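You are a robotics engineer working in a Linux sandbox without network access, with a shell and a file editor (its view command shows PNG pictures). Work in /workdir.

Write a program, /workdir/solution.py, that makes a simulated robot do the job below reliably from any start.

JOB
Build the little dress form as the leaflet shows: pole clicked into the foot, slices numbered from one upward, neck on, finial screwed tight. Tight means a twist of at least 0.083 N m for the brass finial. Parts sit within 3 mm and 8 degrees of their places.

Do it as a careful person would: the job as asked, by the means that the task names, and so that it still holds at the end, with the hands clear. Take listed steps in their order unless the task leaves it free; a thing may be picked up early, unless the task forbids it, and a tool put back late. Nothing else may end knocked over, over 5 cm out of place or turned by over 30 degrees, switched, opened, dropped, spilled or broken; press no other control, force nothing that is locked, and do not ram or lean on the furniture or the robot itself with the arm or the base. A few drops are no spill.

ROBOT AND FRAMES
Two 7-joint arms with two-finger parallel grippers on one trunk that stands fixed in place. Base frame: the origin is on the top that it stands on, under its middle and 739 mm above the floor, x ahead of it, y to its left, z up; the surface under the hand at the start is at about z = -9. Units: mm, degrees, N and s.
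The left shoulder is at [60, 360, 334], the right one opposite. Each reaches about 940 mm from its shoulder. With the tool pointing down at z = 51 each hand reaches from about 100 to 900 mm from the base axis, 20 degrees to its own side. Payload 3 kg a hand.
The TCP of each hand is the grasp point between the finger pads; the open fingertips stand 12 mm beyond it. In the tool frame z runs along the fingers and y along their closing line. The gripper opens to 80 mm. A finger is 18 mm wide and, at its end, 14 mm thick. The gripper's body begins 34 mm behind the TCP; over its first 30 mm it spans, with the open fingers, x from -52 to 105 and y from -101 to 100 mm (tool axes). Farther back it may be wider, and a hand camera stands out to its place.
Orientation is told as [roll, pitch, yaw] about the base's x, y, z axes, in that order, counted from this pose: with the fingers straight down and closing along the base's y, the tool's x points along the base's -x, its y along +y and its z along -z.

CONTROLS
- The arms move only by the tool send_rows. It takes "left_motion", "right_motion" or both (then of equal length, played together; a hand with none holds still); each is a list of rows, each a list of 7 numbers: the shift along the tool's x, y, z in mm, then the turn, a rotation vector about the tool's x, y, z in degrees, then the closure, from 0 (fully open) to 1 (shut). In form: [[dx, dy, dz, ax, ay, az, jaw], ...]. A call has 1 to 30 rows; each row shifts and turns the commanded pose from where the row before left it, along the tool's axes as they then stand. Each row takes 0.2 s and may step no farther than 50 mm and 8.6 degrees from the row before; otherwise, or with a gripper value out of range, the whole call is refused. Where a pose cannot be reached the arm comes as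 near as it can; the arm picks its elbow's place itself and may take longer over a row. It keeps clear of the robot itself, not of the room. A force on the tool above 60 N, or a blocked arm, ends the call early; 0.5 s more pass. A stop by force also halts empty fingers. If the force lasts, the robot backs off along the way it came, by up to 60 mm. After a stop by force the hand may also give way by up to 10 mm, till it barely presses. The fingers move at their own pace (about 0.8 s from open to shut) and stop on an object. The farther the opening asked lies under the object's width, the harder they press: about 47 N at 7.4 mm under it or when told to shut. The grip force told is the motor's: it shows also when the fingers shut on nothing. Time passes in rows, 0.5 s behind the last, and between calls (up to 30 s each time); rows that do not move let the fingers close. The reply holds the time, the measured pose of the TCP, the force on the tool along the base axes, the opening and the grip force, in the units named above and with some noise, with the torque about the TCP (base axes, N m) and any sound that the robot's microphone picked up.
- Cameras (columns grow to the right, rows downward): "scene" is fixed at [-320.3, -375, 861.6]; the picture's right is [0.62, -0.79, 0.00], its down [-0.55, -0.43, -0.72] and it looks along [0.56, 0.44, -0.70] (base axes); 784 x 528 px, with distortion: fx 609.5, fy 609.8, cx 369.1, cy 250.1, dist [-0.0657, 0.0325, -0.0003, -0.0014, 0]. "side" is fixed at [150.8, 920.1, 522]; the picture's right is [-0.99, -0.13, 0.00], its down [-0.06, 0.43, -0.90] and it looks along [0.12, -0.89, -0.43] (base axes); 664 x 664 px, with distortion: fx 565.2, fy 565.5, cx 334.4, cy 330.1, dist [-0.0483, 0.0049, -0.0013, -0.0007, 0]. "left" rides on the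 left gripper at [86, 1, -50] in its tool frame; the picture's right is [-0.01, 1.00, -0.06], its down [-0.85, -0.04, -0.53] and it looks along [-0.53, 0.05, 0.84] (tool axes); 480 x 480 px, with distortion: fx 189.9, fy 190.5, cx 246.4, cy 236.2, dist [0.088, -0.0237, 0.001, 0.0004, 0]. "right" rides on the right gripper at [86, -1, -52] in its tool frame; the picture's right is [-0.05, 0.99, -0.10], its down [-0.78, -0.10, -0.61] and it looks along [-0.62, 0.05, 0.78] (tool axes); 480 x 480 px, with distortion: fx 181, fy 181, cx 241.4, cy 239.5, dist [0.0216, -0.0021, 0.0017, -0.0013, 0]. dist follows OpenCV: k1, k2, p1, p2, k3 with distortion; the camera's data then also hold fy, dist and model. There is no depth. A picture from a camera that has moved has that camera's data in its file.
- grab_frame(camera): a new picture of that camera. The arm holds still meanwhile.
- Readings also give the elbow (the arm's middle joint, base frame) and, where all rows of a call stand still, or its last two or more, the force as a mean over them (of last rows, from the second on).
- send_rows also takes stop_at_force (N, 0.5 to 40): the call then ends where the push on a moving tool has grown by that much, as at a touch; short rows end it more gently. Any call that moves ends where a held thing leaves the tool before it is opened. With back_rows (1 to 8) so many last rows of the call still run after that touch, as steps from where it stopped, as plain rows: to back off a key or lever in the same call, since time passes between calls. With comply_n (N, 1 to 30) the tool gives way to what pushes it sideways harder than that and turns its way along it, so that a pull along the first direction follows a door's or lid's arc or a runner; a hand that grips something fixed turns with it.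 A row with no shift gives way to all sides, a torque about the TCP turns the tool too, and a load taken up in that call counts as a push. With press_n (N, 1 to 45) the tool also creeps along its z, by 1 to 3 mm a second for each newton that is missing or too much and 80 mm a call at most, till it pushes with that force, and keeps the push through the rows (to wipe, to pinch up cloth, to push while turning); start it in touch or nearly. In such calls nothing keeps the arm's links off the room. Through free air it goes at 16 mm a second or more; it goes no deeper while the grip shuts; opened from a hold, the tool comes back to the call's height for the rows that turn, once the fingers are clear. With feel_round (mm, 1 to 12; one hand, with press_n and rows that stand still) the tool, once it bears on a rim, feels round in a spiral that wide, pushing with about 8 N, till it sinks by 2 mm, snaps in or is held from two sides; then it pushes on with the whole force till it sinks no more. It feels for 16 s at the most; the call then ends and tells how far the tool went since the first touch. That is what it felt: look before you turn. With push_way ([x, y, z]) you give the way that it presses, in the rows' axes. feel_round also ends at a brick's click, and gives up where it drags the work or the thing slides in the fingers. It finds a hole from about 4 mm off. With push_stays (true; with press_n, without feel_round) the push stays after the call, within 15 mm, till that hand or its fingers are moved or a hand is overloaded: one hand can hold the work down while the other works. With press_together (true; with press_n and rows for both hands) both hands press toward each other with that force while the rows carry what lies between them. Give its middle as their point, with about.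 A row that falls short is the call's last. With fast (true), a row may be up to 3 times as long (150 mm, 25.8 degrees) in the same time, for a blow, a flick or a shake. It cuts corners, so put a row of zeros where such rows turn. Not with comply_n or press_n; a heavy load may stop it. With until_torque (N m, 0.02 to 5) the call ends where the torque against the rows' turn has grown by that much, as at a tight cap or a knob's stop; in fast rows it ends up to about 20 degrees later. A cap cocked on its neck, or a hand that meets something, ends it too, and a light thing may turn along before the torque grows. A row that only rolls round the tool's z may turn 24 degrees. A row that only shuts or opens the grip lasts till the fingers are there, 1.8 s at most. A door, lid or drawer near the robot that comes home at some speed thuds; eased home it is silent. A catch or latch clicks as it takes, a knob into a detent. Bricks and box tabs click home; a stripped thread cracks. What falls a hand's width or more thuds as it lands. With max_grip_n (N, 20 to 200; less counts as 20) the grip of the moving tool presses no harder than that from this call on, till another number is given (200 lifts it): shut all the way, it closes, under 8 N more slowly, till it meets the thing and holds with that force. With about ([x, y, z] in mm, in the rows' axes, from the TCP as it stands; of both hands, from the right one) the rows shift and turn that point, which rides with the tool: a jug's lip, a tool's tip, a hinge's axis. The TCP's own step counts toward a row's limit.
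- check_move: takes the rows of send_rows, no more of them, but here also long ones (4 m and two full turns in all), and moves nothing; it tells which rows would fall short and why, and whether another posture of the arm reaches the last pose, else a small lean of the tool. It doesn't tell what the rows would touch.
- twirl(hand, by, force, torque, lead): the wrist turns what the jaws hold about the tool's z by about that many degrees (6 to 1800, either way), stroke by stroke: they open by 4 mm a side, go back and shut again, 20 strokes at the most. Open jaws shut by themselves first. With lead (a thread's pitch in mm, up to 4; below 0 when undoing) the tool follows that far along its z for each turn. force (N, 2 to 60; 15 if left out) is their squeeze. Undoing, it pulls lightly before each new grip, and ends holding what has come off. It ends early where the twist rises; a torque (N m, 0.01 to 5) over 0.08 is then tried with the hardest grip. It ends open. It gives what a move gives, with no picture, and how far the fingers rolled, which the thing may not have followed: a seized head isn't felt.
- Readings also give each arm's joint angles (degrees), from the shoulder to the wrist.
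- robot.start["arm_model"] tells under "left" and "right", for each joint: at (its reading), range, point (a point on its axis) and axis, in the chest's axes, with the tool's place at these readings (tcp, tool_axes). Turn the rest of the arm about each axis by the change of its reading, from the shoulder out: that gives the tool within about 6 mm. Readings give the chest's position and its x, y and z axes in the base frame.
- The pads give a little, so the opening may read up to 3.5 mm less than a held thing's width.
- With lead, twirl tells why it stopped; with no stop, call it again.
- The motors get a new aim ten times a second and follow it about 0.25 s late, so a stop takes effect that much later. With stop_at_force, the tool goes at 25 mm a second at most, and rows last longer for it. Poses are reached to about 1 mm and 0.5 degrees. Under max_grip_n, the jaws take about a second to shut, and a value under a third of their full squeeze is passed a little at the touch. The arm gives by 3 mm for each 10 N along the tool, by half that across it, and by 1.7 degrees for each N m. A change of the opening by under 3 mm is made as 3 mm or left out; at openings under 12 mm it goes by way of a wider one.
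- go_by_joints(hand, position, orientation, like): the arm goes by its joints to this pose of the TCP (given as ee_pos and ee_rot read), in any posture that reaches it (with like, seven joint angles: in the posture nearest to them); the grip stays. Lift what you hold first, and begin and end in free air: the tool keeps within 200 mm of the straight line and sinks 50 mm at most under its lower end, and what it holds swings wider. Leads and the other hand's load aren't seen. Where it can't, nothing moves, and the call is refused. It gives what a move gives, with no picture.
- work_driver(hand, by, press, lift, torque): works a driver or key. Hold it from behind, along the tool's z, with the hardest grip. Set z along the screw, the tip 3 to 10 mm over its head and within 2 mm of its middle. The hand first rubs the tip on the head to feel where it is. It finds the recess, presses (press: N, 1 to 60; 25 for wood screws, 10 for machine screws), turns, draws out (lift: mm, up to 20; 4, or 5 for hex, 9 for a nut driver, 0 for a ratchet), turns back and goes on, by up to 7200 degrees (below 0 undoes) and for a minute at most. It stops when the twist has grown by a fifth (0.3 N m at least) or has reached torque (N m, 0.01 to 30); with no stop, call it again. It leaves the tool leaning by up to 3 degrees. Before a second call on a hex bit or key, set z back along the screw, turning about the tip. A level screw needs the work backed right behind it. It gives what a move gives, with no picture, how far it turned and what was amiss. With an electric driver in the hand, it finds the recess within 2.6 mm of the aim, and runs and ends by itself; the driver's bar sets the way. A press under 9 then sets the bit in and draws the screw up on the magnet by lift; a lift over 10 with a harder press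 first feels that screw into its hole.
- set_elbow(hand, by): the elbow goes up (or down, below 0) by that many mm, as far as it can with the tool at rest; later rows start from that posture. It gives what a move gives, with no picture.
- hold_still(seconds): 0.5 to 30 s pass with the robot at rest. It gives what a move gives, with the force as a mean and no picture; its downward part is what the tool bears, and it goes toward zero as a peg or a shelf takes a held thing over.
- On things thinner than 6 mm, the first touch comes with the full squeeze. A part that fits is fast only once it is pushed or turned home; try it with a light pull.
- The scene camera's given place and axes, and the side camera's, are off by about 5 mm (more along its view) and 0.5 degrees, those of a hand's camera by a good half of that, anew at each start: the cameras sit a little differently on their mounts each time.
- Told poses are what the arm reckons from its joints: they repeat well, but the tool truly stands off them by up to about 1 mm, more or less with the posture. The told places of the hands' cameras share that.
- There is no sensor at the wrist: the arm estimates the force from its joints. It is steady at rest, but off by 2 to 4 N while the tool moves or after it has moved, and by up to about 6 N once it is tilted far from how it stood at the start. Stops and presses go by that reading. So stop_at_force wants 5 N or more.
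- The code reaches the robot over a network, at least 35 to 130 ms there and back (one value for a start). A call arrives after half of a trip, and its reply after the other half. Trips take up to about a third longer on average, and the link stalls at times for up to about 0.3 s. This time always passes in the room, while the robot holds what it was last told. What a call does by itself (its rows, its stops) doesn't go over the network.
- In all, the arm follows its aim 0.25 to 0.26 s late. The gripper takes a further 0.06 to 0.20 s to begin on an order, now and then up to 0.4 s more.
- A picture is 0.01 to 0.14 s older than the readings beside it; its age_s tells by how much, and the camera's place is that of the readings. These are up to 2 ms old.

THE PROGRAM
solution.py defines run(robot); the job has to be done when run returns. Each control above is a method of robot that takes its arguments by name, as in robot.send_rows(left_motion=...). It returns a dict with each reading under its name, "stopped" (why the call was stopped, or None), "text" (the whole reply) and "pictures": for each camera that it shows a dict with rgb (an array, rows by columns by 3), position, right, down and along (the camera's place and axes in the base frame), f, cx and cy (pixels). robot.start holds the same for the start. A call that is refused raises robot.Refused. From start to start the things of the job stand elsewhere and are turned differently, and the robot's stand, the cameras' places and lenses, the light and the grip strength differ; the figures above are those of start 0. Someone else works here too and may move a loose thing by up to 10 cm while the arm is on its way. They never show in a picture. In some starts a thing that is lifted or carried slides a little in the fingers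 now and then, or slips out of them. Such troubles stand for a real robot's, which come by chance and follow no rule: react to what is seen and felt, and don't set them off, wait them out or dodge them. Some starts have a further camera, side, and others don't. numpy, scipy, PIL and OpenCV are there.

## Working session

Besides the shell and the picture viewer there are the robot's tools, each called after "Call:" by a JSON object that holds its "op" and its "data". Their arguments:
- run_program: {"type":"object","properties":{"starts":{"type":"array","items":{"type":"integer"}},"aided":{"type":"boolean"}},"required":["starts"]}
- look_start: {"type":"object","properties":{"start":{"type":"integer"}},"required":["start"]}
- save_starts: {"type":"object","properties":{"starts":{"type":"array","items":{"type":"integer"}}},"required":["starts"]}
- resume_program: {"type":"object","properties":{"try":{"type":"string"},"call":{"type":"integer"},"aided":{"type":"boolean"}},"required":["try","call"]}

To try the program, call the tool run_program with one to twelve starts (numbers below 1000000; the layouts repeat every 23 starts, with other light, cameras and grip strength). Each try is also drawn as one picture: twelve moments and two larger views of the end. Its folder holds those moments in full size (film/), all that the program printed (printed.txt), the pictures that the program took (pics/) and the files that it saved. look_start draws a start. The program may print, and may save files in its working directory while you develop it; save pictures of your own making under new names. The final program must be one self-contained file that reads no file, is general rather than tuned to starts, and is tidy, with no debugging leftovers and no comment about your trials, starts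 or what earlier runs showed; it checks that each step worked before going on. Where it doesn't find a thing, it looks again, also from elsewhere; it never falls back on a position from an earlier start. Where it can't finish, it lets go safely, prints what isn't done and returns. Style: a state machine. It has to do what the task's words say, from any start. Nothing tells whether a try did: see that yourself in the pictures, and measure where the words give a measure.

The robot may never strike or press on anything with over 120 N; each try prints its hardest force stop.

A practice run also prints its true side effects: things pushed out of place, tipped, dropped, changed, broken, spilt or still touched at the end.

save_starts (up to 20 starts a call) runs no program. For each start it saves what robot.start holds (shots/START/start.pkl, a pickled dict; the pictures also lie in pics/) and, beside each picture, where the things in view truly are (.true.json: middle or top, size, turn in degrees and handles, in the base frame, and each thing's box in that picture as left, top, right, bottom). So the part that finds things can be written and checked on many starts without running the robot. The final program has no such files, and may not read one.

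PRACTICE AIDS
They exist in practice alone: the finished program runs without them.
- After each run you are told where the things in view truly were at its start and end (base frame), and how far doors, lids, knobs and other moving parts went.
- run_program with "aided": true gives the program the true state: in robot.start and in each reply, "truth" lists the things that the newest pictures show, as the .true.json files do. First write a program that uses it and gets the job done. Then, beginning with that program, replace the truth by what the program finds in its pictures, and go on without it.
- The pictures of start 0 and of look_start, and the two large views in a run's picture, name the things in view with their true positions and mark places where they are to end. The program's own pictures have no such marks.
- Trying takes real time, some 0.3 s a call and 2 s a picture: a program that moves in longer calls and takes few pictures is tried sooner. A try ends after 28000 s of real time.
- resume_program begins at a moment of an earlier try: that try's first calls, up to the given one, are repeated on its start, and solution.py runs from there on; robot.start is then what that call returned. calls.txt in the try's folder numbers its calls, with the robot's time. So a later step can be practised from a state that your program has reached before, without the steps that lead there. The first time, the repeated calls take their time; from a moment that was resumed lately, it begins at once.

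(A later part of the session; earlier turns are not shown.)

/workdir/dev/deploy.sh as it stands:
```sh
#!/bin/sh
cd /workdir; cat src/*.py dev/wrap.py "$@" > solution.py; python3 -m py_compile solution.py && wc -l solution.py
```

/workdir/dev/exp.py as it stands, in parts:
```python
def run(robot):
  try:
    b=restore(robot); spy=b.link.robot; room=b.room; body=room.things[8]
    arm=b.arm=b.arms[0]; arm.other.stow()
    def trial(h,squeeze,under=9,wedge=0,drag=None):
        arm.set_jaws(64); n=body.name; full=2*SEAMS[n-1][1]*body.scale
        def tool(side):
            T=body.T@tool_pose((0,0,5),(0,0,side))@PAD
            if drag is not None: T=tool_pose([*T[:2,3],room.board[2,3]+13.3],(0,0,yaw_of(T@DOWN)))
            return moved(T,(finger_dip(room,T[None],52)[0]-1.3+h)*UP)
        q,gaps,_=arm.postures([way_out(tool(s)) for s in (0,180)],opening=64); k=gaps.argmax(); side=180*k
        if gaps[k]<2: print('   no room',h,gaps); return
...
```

```bash
cd /workdir && sed -i 's/arm=b.arm=b.arms\[0\]/arm=b.arm=b.arms[1]/' dev/exp.py && dev/deploy.sh dev/res.py dev/exp.py && cat src/30_views.py src/40_kinematics.py
```

```text
1850 solution.py
# ---------------------------------------------------------------- pictures

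def camera_pose(picture):
    T = pose(picture["position"])
    T[:3, :3] = Rotation.from_matrix(np.c_[picture["right"], picture["down"], picture["along"]]).as_matrix()
    return T


def sample(image, pixels):
    return cv2.remap(image, pixels.astype(np.float32), None, cv2.INTER_LINEAR, borderMode=cv2.BORDER_REPLICATE)


class Eye:
    """A hand's camera: where it is told to sit on the tool, and what the pictures say is wrong with that."""

    def __init__(self, picture, tool):
        self.mount = inv(tool) @ camera_pose(picture)
        self.error = np.zeros(6)
        self.cast = 0.0


class View:
    """One picture from a hand's camera. What the hand covers is left out, and so is what a given load covers."""

    def __init__(self, picture, eye, opening, load=None):
        self.eye, self.opening = eye, opening
        self.tool = camera_pose(picture) @ inv(eye.mount)
        self.error = np.zeros(3)
        self.image = picture["rgb"].astype(np.float32)
        self.smooth = cv2.GaussianBlur(self.image, (0, 0), 0.7)
        self.focal = np.array([picture["f"], picture.get("fy", picture["f"])])
        self.centre = np.array([picture["cx"], picture["cy"]])
        self.lens = picture.get("dist", np.zeros(5))
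        self.hand = hand_bodies(self.tool, opening) + ([load.at(self.tool @ load.T)] if load else [])
        self.update()
        self.clear = np.ones(self.image.shape[:2], np.float32)
        for body in self.hand:
            for solid in body.shape.solids:
                ends = body.world(solid.points)[solid.edges[:, :2]]
                pixels, ahead = self.project(row_of(ends[:, 0], ends[:, 1], 12).reshape(-1, 3), 4.0)
                cv2.fillConvexPoly(self.clear, cv2.convexHull(pixels[ahead].astype(np.int32)), 0)
        self.clear = cv2.erode(self.clear, np.ones((7, 7)), borderType=cv2.BORDER_CONSTANT, borderValue=0)

    @cached_property
    def tint(self):
        """How much redder than blue each pixel is."""
        red, _, blue = cv2.split(cv2.GaussianBlur(self.image, (0, 0), 1.2) + 6)
        return np.log(red / blue)

    @cached_property
    def light(self):
        return self.image.mean(2)

    @cached_property
    def gradients(self):
        soft = cv2.GaussianBlur(self.image, (0, 0), 1.0)
        return [cv2.Sobel(soft, -1, *way, scale=1 / 8) for way in ((1, 0), (0, 1))]

    def update(self):
        self.T = moved(self.tool @ self.eye.mount @ nudge(self.eye.error), self.error)
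        self.place = self.T[:3, 3]

    def project(self, points, widest=3.3):
        """Pixels of points, and whether they lie ahead of the lens."""
        seen = (points - self.place) @ self.T[:3, :3]
        depth = np.maximum(seen[..., 2], 1.0)
        x, y = seen[..., 0] / depth, seen[..., 1] / depth
        r = np.minimum(x * x + y * y, widest)
        k1, k2, p1, p2, k3 = self.lens
        gain = 1 + r * (k1 + r * (k2 + r * k3))
        bent = np.stack([x * gain + 2 * p1 * x * y + p2 * (r + 2 * x * x),
                         y * gain + 2 * p2 * x * y + p1 * (r + 2 * y * y)], -1)
        return bent * self.focal + self.centre, (seen[..., 2] > 5) & (r < widest)

    def shows(self, points):
        """Whether points lie in the picture, clear of the hand."""
        pixels, ahead = self.project(points)
        return ahead & (sample(self.clear, pixels.reshape(-1, *pixels.shape[-2:])).reshape(ahead.shape) > 0.5)

    def detail(self, points):
        """Pixels to the square millimetre on a level surface at these points."""
        rays = points - self.place
        depth = np.maximum(rays @ self.T[:3, 2], 0.6 * norm(rays, axis=-1))
        return self.focal[0] ** 2 * np.maximum(-rays[..., 2], 0) / depth ** 3


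# ---------------------------------------------------------------- fitting shapes to the edges in pictures

class Edges:
    """Points along the edges that a body should show in a view."""

    def __init__(self, view, body, others, marked=True):
        lines = body.shape.lines(body.local(view.place), marked)
        ends = body.world(body.shape.points)[lines[:, :2]]
        pixels, ahead = view.project(ends)
        long = norm(ends[:, 1] - ends[:, 0], axis=1) > 250
        lengths = np.where(long, 300, norm(pixels[:, 1] - pixels[:, 0], axis=1).clip(max=400) * ahead.any(1))
        reach = np.cumsum(lengths)
        steps = np.arange(0.5, reach[-1], 1.5)
        which = np.searchsorted(reach, steps)
        self.share = (reach[which] - steps) / lengths[which]
        self.lines = lines[which]
        points = self.points(body)
        pixels, keep = view.project(points)
        keep &= (np.abs(pixels / view.image.shape[1::-1] - 0.5) < 0.49).all(1)
        for other, grow in [(body, -0.1)] + [(other, 0.7) for other in view.hand + others if other is not body]:
            keep[keep] = ~other.hides(points[keep], view.place, grow)
        self.share, self.lines = self.share[keep], self.lines[keep]

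    def __len__(self):
        return len(self.lines)

    def points(self, body):
        ends = body.shape.points[self.lines[:, :2]]
        return body.world(ends[:, 0] + self.share[:, None] * (ends[:, 1] - ends[:, 0]))

    def geometry(self, view, body):
        """The points, their pixels, the normals there, and how far the edge moves in the picture with its point."""
        points = self.points(body)
        pixels = view.project(points[:, None] + 0.1 * np.eye(4, 3, -1))[0]
        slopes = (pixels[:, 1:] - pixels[:, :1]) / 0.1
        ends = body.shape.points[self.lines[:, :2]]
        along = np.einsum("ni,nij->nj", (ends[:, 1] - ends[:, 0]) @ body.T[:3, :3].T, slopes)
        normals = along[:, ::-1] * [1, -1] / (norm(along, axis=1)[:, None] + 1e-9)
        return points, pixels[:, 0], normals, np.einsum("nij,nj->ni", slopes, normals)

    def strength(self, change):
        """How well changes of colour across the edges, one row to a point, suit them."""
        light = change.mean(-1)
        shade = self.lines[:, 2:]
        return np.where(shade == 0, np.sqrt(light ** 2 + 2 * ((change - light[..., None]) ** 2).sum(-1)),
                        np.maximum(shade * light, 0))

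    def match(self, view, pixels, normals, reach):
        """The offset of the likeliest edge in the picture from each point, and how far to trust it."""
        offsets = np.arange(-reach - 0.5, reach + 0.75, 0.5)
        across, along = normals[:, None], (normals[:, ::-1] * [1, -1])[:, None]
        spots = pixels[:, None] + offsets[:, None] * across
        strength = self.strength(sum(side * sample(view.smooth, spots + k * along + 0.6 * side * across)
                                     for k, side in product((-1.2, 0, 1.2), (1, -1))) / 3.6)
        before, at, after = strength[:, :-2], strength[:, 1:-1], strength[:, 2:]
        score = np.sqrt(at) * ((at >= before) & (at > after)) * np.exp(-(offsets[1:-1] / reach) ** 2)
        best = np.arange(len(score)), score.argmax(1)
        fine = 0.25 * (after[best] - before[best]) / np.maximum(2 * at[best] - before[best] - after[best], 1e-6)
        return offsets[1:-1][best[1]] + np.clip(fine, -0.25, 0.25), np.clip((at[best] - 1.5) / 5, 0, 1) * (score[best] > 0)


def spread(shift, height, tilt, turn):
    """How far a pose may be off, in mm and degrees."""
    return np.r_[np.broadcast_to(shift, 2), height, np.radians([*np.broadcast_to(tilt, 2), turn])]


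def fit(bodies, views, spreads, others=(), reaches=(5, 4, 3, 2, 2, 1.5), calibrate=False):
    """Moves bodies onto the edges in views and tells what share of each body's edges was found.

    With calibrate, the common size of the bodies and the errors of the cameras are found along with them.
    """
    eyes = list({id(view.eye): view.eye for view in views}.values())
    starts = [body.T for body in bodies]
    at_eyes = 6 * len(bodies)
    at_views = at_eyes + 6 * len(eyes)
    slack = np.concatenate([*spreads, np.tile(spread(3, 6, 0.4, 0.4) if calibrate else [1e-6] * 6, len(eyes)),
                            np.full(3 * len(views), 0.4 if calibrate else 1e-6), [0.05 if calibrate else 1e-7]])
    for reach in reaches:
        drift = np.concatenate([between(T, body.T) for T, body in zip(starts, bodies)]
                               + [eye.error * calibrate for eye in eyes] + [view.error * calibrate for view in views] + [[0]])
        normal, pull = np.diag(slack ** -2.0), -drift / slack ** 2
        tally = np.zeros((len(bodies), 2))
        for (b, body), (v, view) in product(enumerate(bodies), enumerate(views)):
            edges = Edges(view, body, [*bodies, *others], marked=reach < 3.5)
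            if len(edges) < 12:
                continue
            points, pixels, normals, slopes = edges.geometry(view, body)
            offsets, trust = edges.match(view, pixels, normals, reach)
            weights = trust / (1 + (offsets / (0.3 * reach)) ** 2) * min(1.0, 250 / len(edges))
            arms, R = points - body.T[:3, 3], body.T[:3, :3]
            J = np.c_[slopes @ R, np.cross(arms, slopes) @ R, -slopes @ view.T[:3, :3],
                      -np.cross(points - view.place, slopes) @ view.T[:3, :3], -slopes, (slopes * arms).sum(1)]
            e = at_eyes + 6 * eyes.index(view.eye)
            columns = np.r_[6 * b:6 * b + 6, e:e + 6, at_views + 3 * v:at_views + 3 * v + 3, len(slack) - 1]
            normal[np.ix_(columns, columns)] += J.T @ (weights[:, None] * J)
            pull[columns] += J.T @ (weights * offsets)
            tally[b] += (trust * (np.abs(offsets) < 0.8)).sum(), len(edges)
        step = slack * np.linalg.solve(normal * np.outer(slack, slack), pull * slack)
        for b, body in enumerate(bodies):
            body.T = body.T @ nudge(step[6 * b:6 * b + 6])
        if calibrate:
            for body in bodies:
                body.scale *= 1 + step[-1]
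            for e, eye in enumerate(eyes):
                eye.error += step[at_eyes + 6 * e:at_eyes + 6 * e + 6]
            for v, view in enumerate(views):
                view.error += step[at_views + 3 * v:at_views + 3 * v + 3]
                view.update()
    return tally[:, 0] / np.maximum(tally[:, 1], 40)


def sweep(body, views, others, *ranges):
    """Moves a body to the best of all shifts along its x, y and z and turns about them, given as six ranges.

    Tells how strong its edges are there.
    """
    steps = np.array(list(product(*ranges)), float)
    turns = Rotation.from_rotvec(steps[:, 3:], degrees=True).as_matrix()
    scores, count = np.zeros(len(steps)), 0
    for view in views:
        edges = Edges(view, body, others)
        if len(edges) < 12:
            continue
        every = slice(None, None, 1 + len(edges) // 200)
        edges.lines, edges.share = edges.lines[every], edges.share[every]
        points, _, normals, _ = edges.geometry(view, body)
        tried = np.einsum("kij,nj->nki", turns, body.local(points) * body.scale) + steps[:, :3]
        pixels = view.project(apply(body.T, tried))[0]
        change = sum(sample(gradient, pixels) * normals[:, k, None, None] for k, gradient in enumerate(view.gradients))
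        scores += np.sqrt(edges.strength(change).clip(max=16)).sum(0)
        count += len(edges)
    best = steps[scores.argmax()]
    body.T = body.T @ nudge(np.r_[best[:3], np.radians(best[3:])])
    return scores.max() / max(count, 40)


def span(reach, step):
    return np.arange(-(reach // step), reach // step + 1) * step


# ---------------------------------------------------------------- arm model

DOWN = np.diag([-1.0, 1.0, -1.0, 1.0])


def tool_pose(position, angles=(0, 0, 0)):
    return pose(position, angles) @ DOWN


def balls(*groups):
    """Rows of x, y, z and radius from pairs of points and their radius."""
    return np.vstack([np.c_[np.atleast_2d(points), np.full(len(np.atleast_2d(points)), radius)]
                      for points, radius in groups])


def finger_balls(opening):
    half = opening / 2
    one = balls((corners([-7, 0, 7], [half + 2, half + 12], [10, 3, -4]), 2),
                (corners([-5, 5], [half + 10], [-12]), 7), (corners([0], [half + 15], [-25]), 12))
    return np.vstack([one, one * [1, -1, 1, 1]])


def palm_balls(camera):
    return balls((corners([-10, 10], np.linspace(-79, 79, 9), [-56, -82]), 22),
                 (corners([-9, 9], [-91, -70, 70, 91], [-44]), 10),
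                 (corners([-36], [0], [-51, -75]), 17), (corners([0], [0], [-115, -140]), 47),
                 (corners([0], [-55, 55], [-125]), 35),
                 (row_of([36, 0, -76], camera, 4), 10), (camera + [5, 0, -6], 19))


HAND_ROUGH = balls((corners([0], [-60, 0, 60], [-70, -120]), 52), (corners([0], [-35, 35], [-15]), 32), ([80, 0, -60], 32))
ROBOT_GAP = 10.0


class Chain:
    """The joints and links of one arm. Joint angles are in degrees, one posture to a row."""

    def __init__(self, model, chest):
        self.rest = np.array(model["at"], float)
        self.low, self.high = np.array(model["range"], float).T
        self.points = apply(chest, np.array(model["point"], float))
        axes = np.array(model["axis"], float) @ chest[:3, :3].T
        self.axes = axes / norm(axes, axis=1)[:, None]
        tool = pose(model["tcp"])
        tool[:3, :3] = Rotation.from_matrix(np.transpose(model["tool_axes"])).as_matrix()
        self.tool = chest @ tool
        self.shoulder = self.points[0]
        self.sense = np.sign(self.axes[0, 2])
        self.skin = self.link_balls()

    def link_balls(self):
        """Balls that cover each link at the rest posture, from the shoulder to the wrist."""
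        shoulder, _, upper, elbow, wrist, _, _ = self.points
        up, across, along, hinge, ahead, inward, out = self.axes * self.sense
        neck = self.tool[:3, 3] - 207 * self.tool[:3, 2]
        return [
            balls((row_of(shoulder - 190 * up, shoulder - 90 * up, 3), 60),
                  (row_of(shoulder - 72 * across, shoulder + 72 * across, 5), 57)),
            balls((row_of(shoulder + 70 * along, upper - 110 * along, 4), 60)),
            balls((upper - 65 * along, 58), (row_of(elbow - 55 * hinge, elbow + 55 * hinge, 3), 57)),
            balls((row_of(wrist - 330 * ahead, wrist - 280 * ahead, 2), 58)),
            balls((row_of(wrist - 230 * ahead, wrist - 185 * ahead + 15 * inward, 2), 56),
                  (row_of(wrist - 140 * ahead + 50 * inward, wrist - 45 * ahead + 85 * inward, 4), 42),
                  (row_of(wrist + 35 * inward, wrist + 75 * inward, 2), 56)),
            balls((row_of(wrist, neck, 3), 53), (neck - 35 * self.tool[:3, 2], 50))]

    def links(self, q):
        """How each link has moved from the rest posture."""
        T, out = np.eye(4), []
        for point, axis, turn in zip(self.points, self.axes, np.radians(q - self.rest).T):
            step = np.tile(np.eye(4), (len(q), 1, 1))
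            step[:, :3, :3] = Rotation.from_rotvec(turn[:, None] * axis).as_matrix()
            step[:, :3, 3] = point - step[:, :3, :3] @ point
            T = T @ step
            out.append(T)
        return np.stack(out, 1)

    def forward(self, q):
        return self.links(q)[:, 6] @ self.tool

    def cover(self, q, hand):
        """The balls of the links and the hand for each posture: their middles, radii and link numbers."""
        links = self.links(q)
        links[:, 6] = links[:, 6] @ self.tool
        groups = [*self.skin, hand]
        middles = [group[:, :3] @ links[:, k, :3, :3].transpose(0, 2, 1) + links[:, k, None, :3, 3]
                   for k, group in enumerate(groups)]
        numbers = np.concatenate([np.full(len(group), k) for k, group in enumerate(groups)])
        return np.concatenate(middles, 1), np.vstack(groups)[:, 3], numbers

    def solve(self, goals, swivel=0.0):
        """Elbow-up postures for tool poses, and how many degrees each keeps from the joints' limits."""
        goals = np.asarray(goals)
        out = goals[:, :2, 3] - self.shoulder[:2]
        bearing = np.degrees(np.arctan2(out[:, 1], out[:, 0]))
        yaw = np.degrees(np.arctan2(-goals[:, 0, 1], goals[:, 1, 1]))
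        q = np.tile([0.0, 10, 0, 130, 0, 45, 0], (len(goals), 1))
        q[:, 0], q[:, 2], q[:, 6] = self.sense * bearing - swivel, swivel, self.sense * wrap(bearing - yaw)
        free = [0, 1, 3, 4, 5, 6]
        for _ in range(12):
            links = self.links(q)
            tool = links[:, 6] @ self.tool
            turn = Rotation.from_matrix(goals[:, :3, :3] @ tool[:, :3, :3].transpose(0, 2, 1)).as_rotvec()
            miss = np.c_[goals[:, :3, 3] - tool[:, :3, 3], 300 * turn]
            axes = np.einsum("nkij,kj->nki", links[:, :, :3, :3], self.axes)
            points = np.einsum("nkij,kj->nki", links[:, :, :3, :3], self.points) + links[:, :, :3, 3]
            J = np.concatenate([np.cross(axes, tool[:, None, :3, 3] - points), 300 * axes], 2)[:, free]
            step = np.degrees(np.linalg.solve(J @ J.transpose(0, 2, 1) + 30 * np.eye(6), J @ miss[..., None]))[..., 0]
            q[:, free] += step / np.maximum(1, np.abs(step).max(1) / 25)[:, None]
        middle = (self.low[6] + self.high[6]) / 2
        q[:, 6] = middle + wrap(q[:, 6] - middle)
        spare = np.minimum(q - self.low, self.high - q).min(1)
        return q, np.where(norm(miss, axis=1) < 0.5, spare, -90)
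```

```bash
cd /workdir && cat src/35_finding.py; cat dev/wrap.py; cat dev/mkresume.py
```

```text
# ---------------------------------------------------------------- finding the things

@cache
def pattern(name):
    """The look of the marks on a shape's top, at one pixel to the millimetre."""
    fine, (a, b) = 8, (25, 12) if name in SLICES else (12, 9)
    marks = SHAPES[name].marks
    canvas = np.zeros(((2 * b + 1) * fine, (2 * a + 1) * fine), np.float32)
    for group, level in ((marks[:1], marks[0][1] or -0.15), (marks[1:], marks[-1][1] * 0.9)):
        cv2.fillPoly(canvas, [((loop[:, :2] + [a + 0.5, b + 0.5]) * fine).astype(np.int32) for loop, _ in group], level)
    return cv2.GaussianBlur(cv2.resize(canvas, (2 * a + 1, 2 * b + 1), interpolation=cv2.INTER_AREA), (0, 0), 0.9)


def read_marks(view, names, T, scale, reach, turns):
    """For each name, how like its marks the picture is around the pose T, and the pose where it is most so."""
    b, a = np.array(pattern(names[0]).shape) // 2 + reach
    x, y = np.meshgrid(np.arange(-a, a + 1.0), np.arange(-b, b + 1.0))
    top = np.stack([x, y, np.full(x.shape, SHAPES[names[0]].height)], -1) * scale
    best = dict.fromkeys(names, (0.0, T))
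    for turn in turns:
        turned = T @ pose(angles=(0, 0, turn))
        points = apply(turned, top)
        patch, shown = sample(view.light, view.project(points)[0]), view.shows(points)
        covered = cv2.matchTemplate(shown.astype(np.float32), np.ones_like(pattern(names[0])), cv2.TM_CCORR)
        for name in names:
            likeness = cv2.matchTemplate(patch, pattern(name), cv2.TM_CCOEFF_NORMED)
            _, score, _, spot = cv2.minMaxLoc(likeness * (covered > 0.9 * pattern(name).size))
            if score > best[name][0]:
                best[name] = score, turned @ pose([*(np.array(spot) - reach) * scale, 0])
    return best


def turn_to_marks(body, views, reach):
    """Turns a round body so that its hole lies as the views show it, and tells how like a hole that is."""
    turns = span(87, 6)
    scores = [np.mean([read_marks(view, [body.name], body.T, body.scale, reach, [turn])[body.name][0] for view in views] or 0)
              for turn in turns]
    body.T = body.T @ pose(angles=(0, 0, turns[np.argmax(scores)]))
    return max(scores)


def best_views(views, point, count):
    """The views that show a point in most detail."""
    around = point + disc(22, 0, 6)
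    return sorted([view for view in views if view.shows(around).all()], key=lambda view: -view.detail(point))[:count]


class Map:
    """What views agree on, as seen from above at one height."""

    STEP = 2.5

    def __init__(self, views, height):
        x, y = np.meshgrid(np.arange(30, 660, self.STEP), np.arange(-680, 760, self.STEP))
        self.points = np.stack([x, y, np.full(x.shape, height)], -1)
        self.warm, self.blue, self.dark, total = np.zeros((4, *x.shape))
        for view in views:
            weight = view.detail(self.points) * view.shows(self.points)
            pixels = view.project(self.points)[0]
            tint = sample(view.tint, pixels) - view.eye.cast
            self.warm += weight * (tint > 0.17)
            self.blue += weight * (tint < -0.17)
            self.dark += weight * (np.abs(tint) < 0.25) * (sample(view.light, pixels) < 0.8 * np.median(view.light))
            total += weight
        for layer in (self.warm, self.blue, self.dark):
            layer /= np.maximum(total, 0.15)

    def brush(self, radius):
        return cv2.getStructuringElement(cv2.MORPH_ELLIPSE, (2 * int(radius / self.STEP) + 1,) * 2)

    def bulk(self, layer, radius):
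        """Where a layer has room for a disc of that radius."""
        return cv2.morphologyEx((layer > 0.5).astype(np.uint8), cv2.MORPH_OPEN, self.brush(radius))

    def patches(self, mask):
        """The points of each connected patch of a mask, the largest first."""
        count, labels = cv2.connectedComponents(mask)
        return sorted((self.points[labels == k] for k in range(1, count)), key=len, reverse=True)

    def peaks(self, layer, inner, outer, least):
        """The middles of the patches that fill a disc of the inner radius and end before the outer one."""
        away = norm(np.stack(np.meshgrid(*[span(outer + 10, self.STEP)] * 2)), axis=0)
        core, ring = away < inner, (away > outer) & (away < outer + 10)
        score = cv2.filter2D(layer, -1, core / core.sum() - ring / ring.sum())
        score = cv2.GaussianBlur(score, (0, 0), inner / self.STEP / 3)
        tops = (score > least) & (score == cv2.dilate(score, self.brush(1.5 * inner)))
        return self.points[tops][np.argsort(-score[tops])]

    def without(self, layer, bodies, rim):
        """A layer with the ground that bodies stand on left out."""
        keep = np.ones(layer.shape, np.uint8)
        for body in bodies:
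            cells = (body.world(body.shape.points)[:, :2] - self.points[0, 0, :2]) / self.STEP
            cv2.fillConvexPoly(keep, cv2.convexHull(cells.round().astype(np.int32)), 0)
        return layer * cv2.erode(keep, self.brush(rim))


LEVEL = spread(3, 3, 0.05, 4)
LOOSE = spread(3, 4, 10, 5)
WIDE = (8, 6, 5, 4, 4, 3, 2.5, 2, 1.5)


def find_board(views):
    """The work board, with the cameras set right by its edges."""
    for eye in {view.eye for view in views}:
        eye.cast = np.median(np.concatenate([view.tint[view.clear > 0] for view in views if view.eye is eye]))
    layout = Map(views, 0.0)
    for patch in layout.patches(layout.bulk(layout.blue, 14))[:1]:
        middle, sides, turn = cv2.minAreaRect(patch[:, :2].astype(np.float32))
        board = Body("board", SHAPES["board"], pose([*middle, -2], (0, 0, wrap(turn + 90 * (sides[0] > sides[1]), 180))),
                     max(sides) / 2 / BOARD[1])
        sweep(board, views, [], span(16, 4), span(16, 4), span(8, 4), [0], [0], span(2, 0.7))
        share = fit([board], views, [spread(5, 5, 0.05, 2)], reaches=WIDE, calibrate=True)[0]
        if share > 0.3 and 0.85 < board.scale < 1.2:
            return board
    return None


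def settle(body, views, room):
    """Fits a part that may lie askew, lays it flat if it all but is, and tells how well it fits."""
    others = room.others(body.name)
    share = fit([body], views, [LOOSE], others)[0]
    floor = room.floor(body.T[None, :3, 3], rim=0)[0]
    if tilt_of(body.T) * body.shape.outline[:, 0].max() < 120 and abs(body.T[2, 3] - floor) < 2.5:
        body.T = pose([*body.T[:2, 3], floor], (0, 0, yaw_of(body.T)))
        share = fit([body], views, [spread(2, 0.5, 0.05, 3)], others, reaches=(3, 2, 1.5))[0]
    return share


def find_form(views, room, count):
    """The foot, with so many parts on it."""
    layout = Map(views, room.board[2, 3] + 12)
    found = []
    for spot in room.near_board(layout.peaks(layout.dark + layout.warm * (count > 1), 42, 58, 0.2), 60)[:3 + count // 2]:
        form = Body("form", form_shape(count), pose([*spot[:2], room.board[2, 3]]), room.scale)
        seen = best_views(views, spot, 6)
        foot = Body("foot", SHAPES["foot"], form.T, room.scale)
        sweep(foot, seen, [], span(24, 2), span(24, 2), [0], [0], [0], [0])
        fit([foot], seen, [spread(3, 0.5, 0.05, 0.01)], reaches=(4, 4))
        if count:
            turned = [form.at(foot.T @ pose(angles=(0, 0, turn))) for turn in range(0, 180, 10)]
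            form = max(turned, key=lambda body: sweep(body, seen[:4], [], *[[0]] * 6))
        else:
            turn_to_marks(foot, seen[:3], 3)
            form.T = foot.T
        found.append((fit([form], seen, [spread(2, 0.5, 0.05, 4)], reaches=(3, 2, 1.5))[0], form))
        if found[-1][0] > 0.6:
            break
    return likeliest(found, 0.35)


def find_leaflet(views, room):
    """The leaflet stands beyond the board."""
    T = room.board @ pose([BOARD[0] * room.scale + 40, 0, room.table - room.board[2, 3]])
    leaflet = Body("leaflet", SHAPES["leaflet"], T)
    sweep(leaflet, views, [], span(42, 3), [0], [0], [0], [0], span(9, 0.75))
    sweep(leaflet, views, [], span(9, 3), span(140, 3), [0], [0], [0], span(1.5, 0.75))
    return likeliest([(fit([leaflet], views, [spread(5, 1, 0.05, 2)])[0], leaflet)], 0.3)


def find_clutter(views, room):
    """Low mounds over whatever large, warm-coloured things lie beside the board."""
    layout = Map(views, room.table + 25)
    beside = np.abs(apply(inv(room.board), layout.points)[..., 1]) < 630
    mounds = []
    for patch in layout.patches(layout.bulk(layout.warm * beside, 55)):
        rim = cv2.convexHull(patch[:, :2].astype(np.float32))[:, 0]
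        mounds.append(Body("clutter", Shape([Solid(np.c_[rim, np.zeros(len(rim))], np.c_[
            0.55 * rim + 0.45 * patch[:, :2].mean(0), np.full(len(rim), 95)])]), pose((0, 0, room.table))))
    return {("clutter", k): mound for k, mound in enumerate(mounds)}


def likeliest(found, least):
    share, body = max(found, key=lambda pair: pair[0], default=(0, None))
    return body if share > least else None


def find_parts(views, room, names):
    """Those of the named slices, neck and finial that the views show lying about."""
    layout = Map(views, room.board[2, 3] + 10)
    warm = layout.without(layout.warm, [room.things[name] for name in ("leaflet", "holder", "form")], 4)
    found = find_slices(views, room, room.near_board(layout.peaks(warm, 22, 45, 0.45), 190)[:16])
    warm = layout.without(warm, found.values(), 5)
    for name, (share, body) in find_knobs(views, room, room.near_board(layout.peaks(warm, 11, 20, 0.3), 190)).items():
        found[name] = body
    return {name: found[name] for name in names if name in found}


def lying(name, spot, room):
    return Body(name, SHAPES[name], pose([*spot[:2], room.floor(spot[None], rim=10)[0]]), room.scale)


def find_slices(views, room, spots):
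    scores, guesses = np.zeros((len(spots), len(SLICES))), []
    for row, spot in zip(scores, spots):
        reads = [read_marks(view, SLICES, lying(1, spot, room).T, room.scale, 12, span(86, 8))
                 for view in best_views(views, spot, 3)]
        guesses.append({number: max((read[number] for read in reads), key=lambda pair: pair[0], default=None)
                        for number in SLICES})
        row[:] = [np.mean([read[number][0] for read in reads] or 0) for number in SLICES]
    tried = {}
    for row, guess, spot in zip(scores, guesses, spots):
        seen = best_views(views, spot, 5)
        for k in np.flatnonzero(row > max(0.45, row.max() - 0.12)):
            body = Body(SLICES[k], SHAPES[SLICES[k]], guess[SLICES[k]][1], room.scale)
            share = settle(body, seen, room)
            row[k] += 1 + share if share > 0.45 else 0
            tried[tuple(spot), k] = body
    found = {}
    for j, k in zip(*linear_sum_assignment(scores * (scores > 1), maximize=True)):
        body = tried.get((tuple(spots[j]), k))
        if scores[j, k] > 1 and all(flat_gap(body.T, other.T) > 25 for other in found.values()):
            found[SLICES[k]] = body
    return found


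def find_knobs(views, room, spots):
    """The neck and the finial, each with how well it fits."""
    found = {}
    clutter = [body for body in room.things.values() if body.name == "clutter"]
    for spot in [spot for spot in spots if all(body.gap(spot[None])[0] > 15 for body in clutter)][:8]:
        seen, tried = best_views(views, spot, 6), []
        for name in ("neck", "finial") if seen else ():
            body = lying(name, spot, room)
            sweep(body, seen, [], span(9, 1.5), span(9, 1.5), [0], [0], [0], [0])
            if name == "neck":
                turn_to_marks(body, seen[:3], 5)
            sweep(body, seen, [], span(3, 1.5), span(3, 1.5), span(3, 3), span(16, 8), span(16, 8), [0])
            tried.append((settle(body, seen, room), body))
        share, body = max(tried, key=lambda pair: pair[0], default=(0, None))
        if DEBUG: print('   knob', spot, [float(round(t[0], 2)) for t in tried])
        if share > max(0.5, found.get(body and body.name, [0])[0]):
            found[body.name] = share, body
    return found


def take_stock(views, room, count):
    """Fills the room with what the views show, so many parts being on the form."""
    board = find_board(views)
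    if board is None:
        raise Trouble("the work board is not in sight")
    room.furnish(board.T, board.scale)
    holder = Body("holder", SHAPES["holder"], board.T @ pose(HOLDER_ON_BOARD * board.scale, (0, 0, 90)), board.scale)
    fixed = {"holder": holder, "leaflet": find_leaflet(views, room), "form": find_form(views, room, count)}
    for name, body in fixed.items():
        if body is None:
            raise Trouble(f"the {name} is not in sight")
    room.things = fixed | find_clutter(views, room)
    room.things.update(find_parts(views, room, ORDER[count:]))
    if not count:
        room.things.update(find_pole(views, room))
    bodies = [board] + [body for body in room.things.values() if body.name not in ("leaflet", "clutter")]
    fit(bodies, views, [LOOSE if tilt_of(body.T) > 0.5 else LEVEL for body in bodies], reaches=(3, 3, 2, 2, 1.5), calibrate=True)
    room.furnish(board.T, board.scale)


def find_pole(views, room):
    pole = Body("pole", SHAPES["pole"], moved(room.things["holder"].T, 4 * UP), room.scale)
    share = fit([pole], views, [spread(2, 1, 1, 4)], room.others("pole"))[0]
    return {"pole": pole} if share > 0.4 else {}


def recognise(body, view, others, slack):
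    """Fits a part to one close view, and tells whether it is there and is the part that it was taken for."""
    share = fit([body], [view], [slack], others, (6, 5, 4, 3, 2, 2, 1.5))[0]
    if DEBUG: print("   recognise", body.name, round(share, 2))
    if body.name not in SLICES:
        return share > 0.4
    reads = {number: read[0] for number, read in read_marks(view, SLICES, body.T, body.scale, 2, [0]).items()}
    if DEBUG: print("   reads", np.round(list(reads.values()), 2))
    return share > 0.4 and reads[body.name] > max(reads.values()) - 0.02


def find_mounted(name, views, form):
    """How far over its place on the form the views show a part; infinite if it is not there."""
    seat = form.T @ pose(SEATS[name] * form.scale * UP)
    body = Body(name, SHAPES[name], seat, form.scale)
    sweep(body, views, [form], [0], [0], range(0, 9, 2), [0], [0], span(3, 3))
    share = fit([body], views, [spread(0.6, 3, 1, 3)], [form], (3.4, 3, 2, 2, 1.5))[0]
    if DEBUG: print("   mounted", name, round(share, 2), between(seat, body.T)[:3])
    return body.T[2, 3] - seat[2, 3] if share > 0.55 else np.inf


def study_form(form, count, view, others):
    """Fits the form, with so many parts on it, to a close view, and tells whether it is there. The pole's top counts most."""
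    share = fit([form], [view], [spread(2, 0.1, 0.05, 3)], others)[0]
    if count:
        tip = Body("tip", SHAPES["tip"], form.T, form.scale)
        top = [Body(name, SHAPES[name], form.T @ pose((SEATS[name] * form.scale - 1) * UP), form.scale)
               for name in ORDER[1:count][-1:]]
        tip_share = fit([tip], [view], [spread(1.5, 0.3, 0.02, 3)], top + others, (4, 3, 2, 2, 1.5))[0]
        if DEBUG: print("   form %.2f tip %.2f" % (share, tip_share), between(form.T, tip.T)[:3])
        if tip_share > 0.45:
            form.T = tip.T
    return share > 0.35


def load_guesses(body, view):
    """Where a part in the fingers may be: as it was, or slid and swung by a little or by more."""
    yield body.at(body.T)
    swing = min(4, 100 / body.height)
    for far in (1, 3):
        guess = body.at(body.T)
        sweep(guess, [view], [], span(4 * far, far), span(2, 1), span(4 * far, far), span(swing, swing),
              span(2 * swing * far, swing * far), span(3 * far, 3 * far))
        yield guess
    for drop, pitch in product((0, -5), (0, 15, -15, 35, -35)) if body.name in SLICES else ():
        T = body.T @ pose(drop * UP, (0, pitch, 0))
        yield body.at(read_marks(view, [body.name], T, body.scale, 30, span(48, 4))[body.name][1])


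def study_load(held, view):
    """The part in the fingers where a view shows it, with its pose in the tool's frame; None if it is not there."""
    found = []
    for body in load_guesses(held.at(view.tool @ held.T), view):
        fit([body], [view], [spread(2, 2, 3, 3)], reaches=(3.4,) * 4 if len(found) < 3 else (8, 6, 5, 3.4, 3.4))
        found.append((fit([body], [view], [spread(1, 1, 1, 2)], reaches=(3, 2, 2, 1.5, 1.5))[0], body))
        if DEBUG: print("   load", len(found), round(found[-1][0], 2), between(DOWN, inv(view.tool) @ body.T)[:3])
        if max(share for share, _ in found) > 0.8 - 0.04 * min(len(found), 3):
            break
    body = likeliest(found, 0.4)
    return body and body.at(inv(view.tool) @ body.T)


DEBUG = False




# ---- dev wrapper
DEBUG = True
import builtins
_out=None
def print(*a):
    global _out
    if _out is None: _out=open('log.txt','w')
    builtins.print(*a,file=_out,flush=True)
    t=str(a[0])
    if t[:1].isupper(): builtins.print(*a)
import pickle, time, traceback
np.set_printoptions(precision=2, suppress=True, linewidth=170)
def key_(n):
    for i,k in enumerate(['one','two','three','four','five','six','seven','eight']):
        if n==f'number {k} slice': return i+1
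    return n.split()[-1]
def pack(r):
    r=dict(r); r['pictures']={k:{**p,'rgb':cv2.imencode('.png',p['rgb'],[cv2.IMWRITE_PNG_COMPRESSION,1])[1]} for k,p in r.get('pictures',{}).items()}
    return r
class Spy:
    def __init__(s,robot):
        s.r=robot; s.Refused=robot.Refused; s.start=robot.start; s.n=0; s.pics=0; s.truth={}
        s.f=None if 'replay' in vars(type(robot)) else open('log.pkl','wb'); s.put(('start',{},pack(robot.start)))
    def put(s,x):
        if s.f: pickle.dump(x,s.f); s.f.flush()
    def __getattr__(s,name):
        def call(**kw):
            s.n+=1
            try: r=getattr(s.r,name)(**kw)
            except s.Refused as e:
                s.put((name,kw,str(e))); print('   !refused',s.n,name,str(e)[:110]); raise
            s.put((name,kw,pack(r))); s.pics+=name=='grab_frame'
            for t in r.get('truth',[]) if name=='grab_frame' else []: s.truth[key_(t['name'])]=t
            odd=[l[:90] for l in r['text'].split('\n') if l.startswith(('heard','stopped','fingers rolled')) or 'leant' in l or 'short' in l]
            if odd: print('   !',s.n,name,odd)
            return r
        return call
def _state(name):
    old=getattr(Builder,name)
    def new(self):
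        spy=self.link.robot; t=time.process_time()
        print(f"{name} {ORDER[min(self.count,10)]} call {spy.n} pic {spy.pics} t {self.link.readings['clock']}")
        spy.put(('state',name,dict(count=self.count,arm=self.arm.side,things={k:(b.T,b.scale) for k,b in self.room.things.items()},board=self.room.board,scale=self.room.scale,
            eyes=[a.eye.error.copy() for a in self.arms],casts=[a.eye.cast for a in self.arms],held=self.arm.held and (self.arm.held.name,self.arm.held.T),way=self.way,surveys=self.surveys,aims=[(a.aim,a.opening) for a in self.arms])))
        try: return old(self)
        finally:
            a=self.arm
            if name=='survey':
                print('   eyes',[a.eye.error[:3] for a in self.arms],'scale %.3f'%self.room.scale,'cpu %.0f'%(time.process_time()-t),{k:round(np.degrees(np.arccos(b.T[2,2].clip(-1,1)))) for k,b in self.room.things.items() if b.T[2,2]<.9995})
                E=[b.world(b.shape.height/2*UP)-spy.truth[k]['centre'] for k,b in self.room.things.items() if k in spy.truth and k in ORDER]
                if E: print('   err mean',np.mean(E,0),'max',np.abs(E).max(0))
            if name in('fetch','line_up') and a.held:
                H=DOWN@a.held.T
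                print('   held',a.side,H[:3,3],Rotation.from_matrix(H[:3,:3]).as_euler('xyz',degrees=True).round(1),'w',a.width,'tool',a.reading('ee_pos'),a.reading('ee_rot'))
            if name=='line_up' and self.way: print('   hover off',(a.T-self.way[1])[:3,3],'form',self.form.T[:3,3],'%.1f'%yaw_of(self.form.T),[spy.truth['foot'][k] for k in('centre','yaw')] if 'foot' in spy.truth else '')
    setattr(Builder,name,new)
for _s in State:
    if _s is not State.DONE: _state(_s.name.lower())
_run=run
def run(robot):
    try: _run(Spy(robot))
    except Exception: print(traceback.format_exc())
# ./py RUN CALL STATE < dev/mkresume.py  -> dev/res.py
import base64
run,call,state=sys.argv[1],int(sys.argv[2]),sys.argv[3]
C=calls_of(run); st=dict(C[0][2]); st['pictures']={k:{a:b for a,b in p.items() if a!='rgb'} for k,p in st['pictures'].items()}; st.pop('truth',None)
name,snap=C[call+1][3]; rd={}
for c in C[1:call+1]:
    if not isinstance(c[2],str) and c[0]!='grab_frame': rd={k:v for k,v in c[2].items() if k not in('pictures','truth')}
print('snapshot of',name,'count',snap['count'],'first call of it:',min(i for i in range(1,len(C)) if C[i][3][1] is snap))
open('/workdir/dev/res.py','w').write(f'''
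import base64
_ST,_SNAP,_RD=pickle.loads(base64.b64decode({base64.b64encode(pickle.dumps((st,snap,rd)))!r}))
def restore(robot):
    spy=Spy(robot); spy.start=_ST; spy.n={call}; spy.put(('start',{{}},{{**_ST,'pictures':{{k:{{**p,'rgb':cv2.imencode('.png',np.zeros((2,2,3),'u1'))[1]}} for k,p in _ST['pictures'].items()}}}}))
    b=Builder(spy); s=_SNAP; b.link.readings.update(_RD); b.count=s['count']; b.surveys=s['surveys']; b.way=s['way']
    b.room.furnish(s['board'],s['scale'])
    b.room.things={{k:Body(k,form_shape(b.count) if k=='form' else SHAPES[k],T,sc) for k,(T,sc) in s['things'].items() if not isinstance(k,tuple)}}
    for a,e,c,(aim,o) in zip(b.arms,s['eyes'],s['casts'],s['aims']): a.eye.error,a.eye.cast,a.aim,a.opening=e,c,aim,o
    b.arm=b.arms[s['arm']=='right']
    if s['held']: b.arm.held=Body(s['held'][0],SHAPES[s['held'][0]],s['held'][1],s['scale'])
    return b
def run(robot):
    try: restore(robot).run(State.{state})
    except Exception: print(traceback.format_exc())
''')
```

Call:
{"op": "resume_program", "data": {"try": "021_start2", "call": 346}}

```text
start 2: the program ran to its end; ended at 620 s after 15 calls; force stops 0; side effects: none; picture: runs/027_start2/film.png
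truly, at the start (base frame, mm): iron foot middle [395.0, -51.0, 26.0], turned -1.0 degrees; number one slice middle [218.0, -55.0, 7.0], turned 89.0 degrees; number two slice middle [348.0, -250.0, 7.0], turned 47.0 degrees; number three slice middle [245.0, 48.0, 7.0], turned -88.0 degrees; number four slice middle [372.0, 233.0, 7.0], turned -45.0 degrees; number five slice middle [445.0, 140.0, 7.0], turned -41.0 degrees; number six slice middle [365.0, 68.0, 7.0], turned 138.0 degrees; number seven slice middle [219.0, -235.0, 7.0], turned -5.0 degrees; number eight slice middle [337.0, -414.0, 4.0], turned -107.0 degrees; wooden neck middle [439.0, 258.0, 8.0], turned 28.0 degrees; flat pole middle [423.0, -167.0, 86.0], turned -88.0 degrees; brass finial middle [479.0, 221.0, 13.0], turned 104.0 degrees; leaflet middle [615.0, -129.0, 126.0], turned -98.0 degrees; orange t-shirt middle [359.0, 440.0, 24.0], its own corners (two of the hem, then the upper outer ends) [[370.0, 405.0, 0.0], [375.0, 431.0, -5.0], [448.0, 491.0, -5.0], [256.0, 418.0, -5.0]], the middle of its top edge [344.0, 484.0, -5.0], 21% lying open; blue work board middle [341.0, -60.0, 8.0], turned -93.0 degrees
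truly, at the end (base frame, mm): iron foot middle [396.0, -51.0, 26.0], turned -1.0 degrees; number one slice middle [395.0, -51.0, 61.0], turned -1.0 degrees; number two slice middle [396.0, -51.0, 75.0], turned -4.0 degrees; number three slice middle [396.0, -52.0, 90.0], turned 1.0 degrees; number four slice middle [396.0, -51.0, 105.0], turned 1.0 degrees; number five slice middle [395.0, -51.0, 120.0], turned 0.0 degrees; number six slice middle [395.0, -51.0, 135.0], turned 180.0 degrees; number seven slice middle [395.0, -51.0, 150.0], turned 0.0 degrees; number eight slice middle [337.0, -414.0, 4.0], turned -107.0 degrees; wooden neck middle [439.0, 258.0, 8.0], turned 28.0 degrees; flat pole middle [396.0, -51.0, 116.0], turned 0.0 degrees; brass finial middle [479.0, 221.0, 13.0], turned 104.0 degrees
```

```bash
cd /workdir && grep -v -E "reads|recognise|!" runs/027_start2/log.txt | cut -c1-300 | head; grep -n -E "^(fetch|set_down|drag|line_up) 8" -A4 runs/021_start2/log.txt | cut -c1-200 | head -50; for s in 1 2 4 5; do echo == $s; grep -E "^(fetch) 8" runs/021_start$s/log.txt | head -2; done; ls runs | tail -12
```

```text
   no room 1.5 [-99. -99.]
   no room 1 [-99. -99.]
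   no room 1 [-99. -99.]
   no room 1 [-99. -99.]
   no room 1 [-99. -99.]
   no room 1 [-99. -99.]
   no room 1 [-99. -99.]
   no room 1 [-99. -99.]
   no room 1 [-99. -99.]
   no room 1 [-99. -99.]
208:fetch 8 call 346 pic 97 t 598.6
209-   recognise 8 0.85
210-   reads [0.29 0.83 0.29 0.79 0.26 0.92 0.32 0.95]
211-   ! 354 send_rows ['stopped in row 4 (right hand): the held thing left the tool; the commanded pose is now the']
212-   held right [  1.43  -0.06 -15.53] [  -0.     8.7 -179.8] w 13.9 tool [ 337.5 -415.8   36.2] [  -1.2   13.  -106.9]
--
215:line_up 8 call 355 pic 98 t 613.7
216-   held right [  1.43  -0.06 -15.53] [  -0.     8.7 -179.8] w 0.0 tool [ 337.1 -415.5   81.1] [  -1.2   12.9 -106.9]
217-   hover off [ -59.15 -364.46 -131.98] form [395.54 -51.09   0.69] -0.8 [[396.0, -51.0, 26.0], -1.0]
218:set_down 8 call 355 pic 98 t 613.7
219-   recognise 8 0.0
220-   reads [0.16 0.36 0.14 0.39 0.11 0.38 0.19 0.39]
221-survey 8 call 362 pic 99 t 624.2
222-   knob [480.   220.     9.18] [0.27, 0.54]
--
230:fetch 8 call 385 pic 109 t 666.6
231-   recognise 8 0.79
232-   reads [0.27 0.84 0.27 0.8  0.24 0.93 0.31 0.96]
233-   ! 393 send_rows ['stopped in row 3 (right hand): the held thing left the tool; the commanded pose is now the']
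234-   held right [  2.54  -0.08 -16.24] [  0.3 -17.9  -0.2] w 0.0 tool [ 337.4 -412.1   33.8] [ 1.  13.1 73.6]
--
246:fetch 8 call 418 pic 120 t 726.9
247-   recognise 8 0.84
248-   reads [0.3  0.84 0.3  0.8  0.27 0.92 0.34 0.95]
249-   ! 426 send_rows ['stopped in row 4 (right hand): the held thing left the tool; the commanded pose is now the']
250-   held right [ -1.71   0.2  -16.76] [0.1 9.  0.1] w 0.0 tool [ 336.9 -415.4   37.5] [  1.6 -13.3  72.8]
--
262:fetch 8 call 451 pic 131 t 792.3
263-   recognise 8 0.74
264-   reads [0.38 0.83 0.36 0.81 0.33 0.9  0.41 0.93]
265-   ! 458 send_rows ['stopped in row 3 (left hand): the held thing left the tool; the commanded pose is now the ']
266-FETCH: the fingers missed slice 8
--
278:fetch 8 call 484 pic 142 t 860.4
279-   recognise 8 0.76
280-   reads [0.23 0.83 0.23 0.79 0.2  0.92 0.26 0.96]
281-   ! 491 send_rows ['stopped in row 4 (right hand): the held thing left the tool; the commanded pose is now the']
282-   held right [  0.7   -0.68 -17.19] [ -2.8   8.2 160. ] w 0.0 tool [ 338.  -418.1   37.1] [ -0.1  13.4 -87. ]
--
294:fetch 8 call 516 pic 153 t 919.7
295-   recognise 8 0.33
296-   reads [0.32 0.64 0.3  0.71 0.3  0.69 0.36 0.71]
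297-FETCH: slice 8 is not where it was
298-recover 8 call 520 pic 154 t 937.4
--
309:fetch 8 call 545 pic 164 t 986.7
310-   recognise 8 0.81
311-   reads [0.31 0.84 0.3  0.8  0.27 0.91 0.34 0.94]
312-   ! 553 send_rows ['stopped in row 4 (right hand): the held thing left the tool; the commanded pose is now the']
313-   held right [ -1.42  -0.29 -16.77] [  -0.2   -8.6 -179.8] w 0.0 tool [ 337.9 -411.4   36.9] [  0.1 -13.9  91.3]
== 1
fetch 8 call 195 pic 42 t 270.4
fetch 8 call 225 pic 53 t 315.1
== 2
fetch 8 call 346 pic 97 t 598.6
fetch 8 call 385 pic 109 t 666.6
== 4
fetch 8 call 352 pic 88 t 566.4
fetch 8 call 384 pic 99 t 622.1
== 5
fetch 8 call 184 pic 42 t 268.2
fetch 8 call 215 pic 53 t 319.8
019_start2
020_start0
021_start1
021_start2
021_start4
021_start5
022_start5
023_start4
024_start4
025_start4
026_start2
027_start2
```

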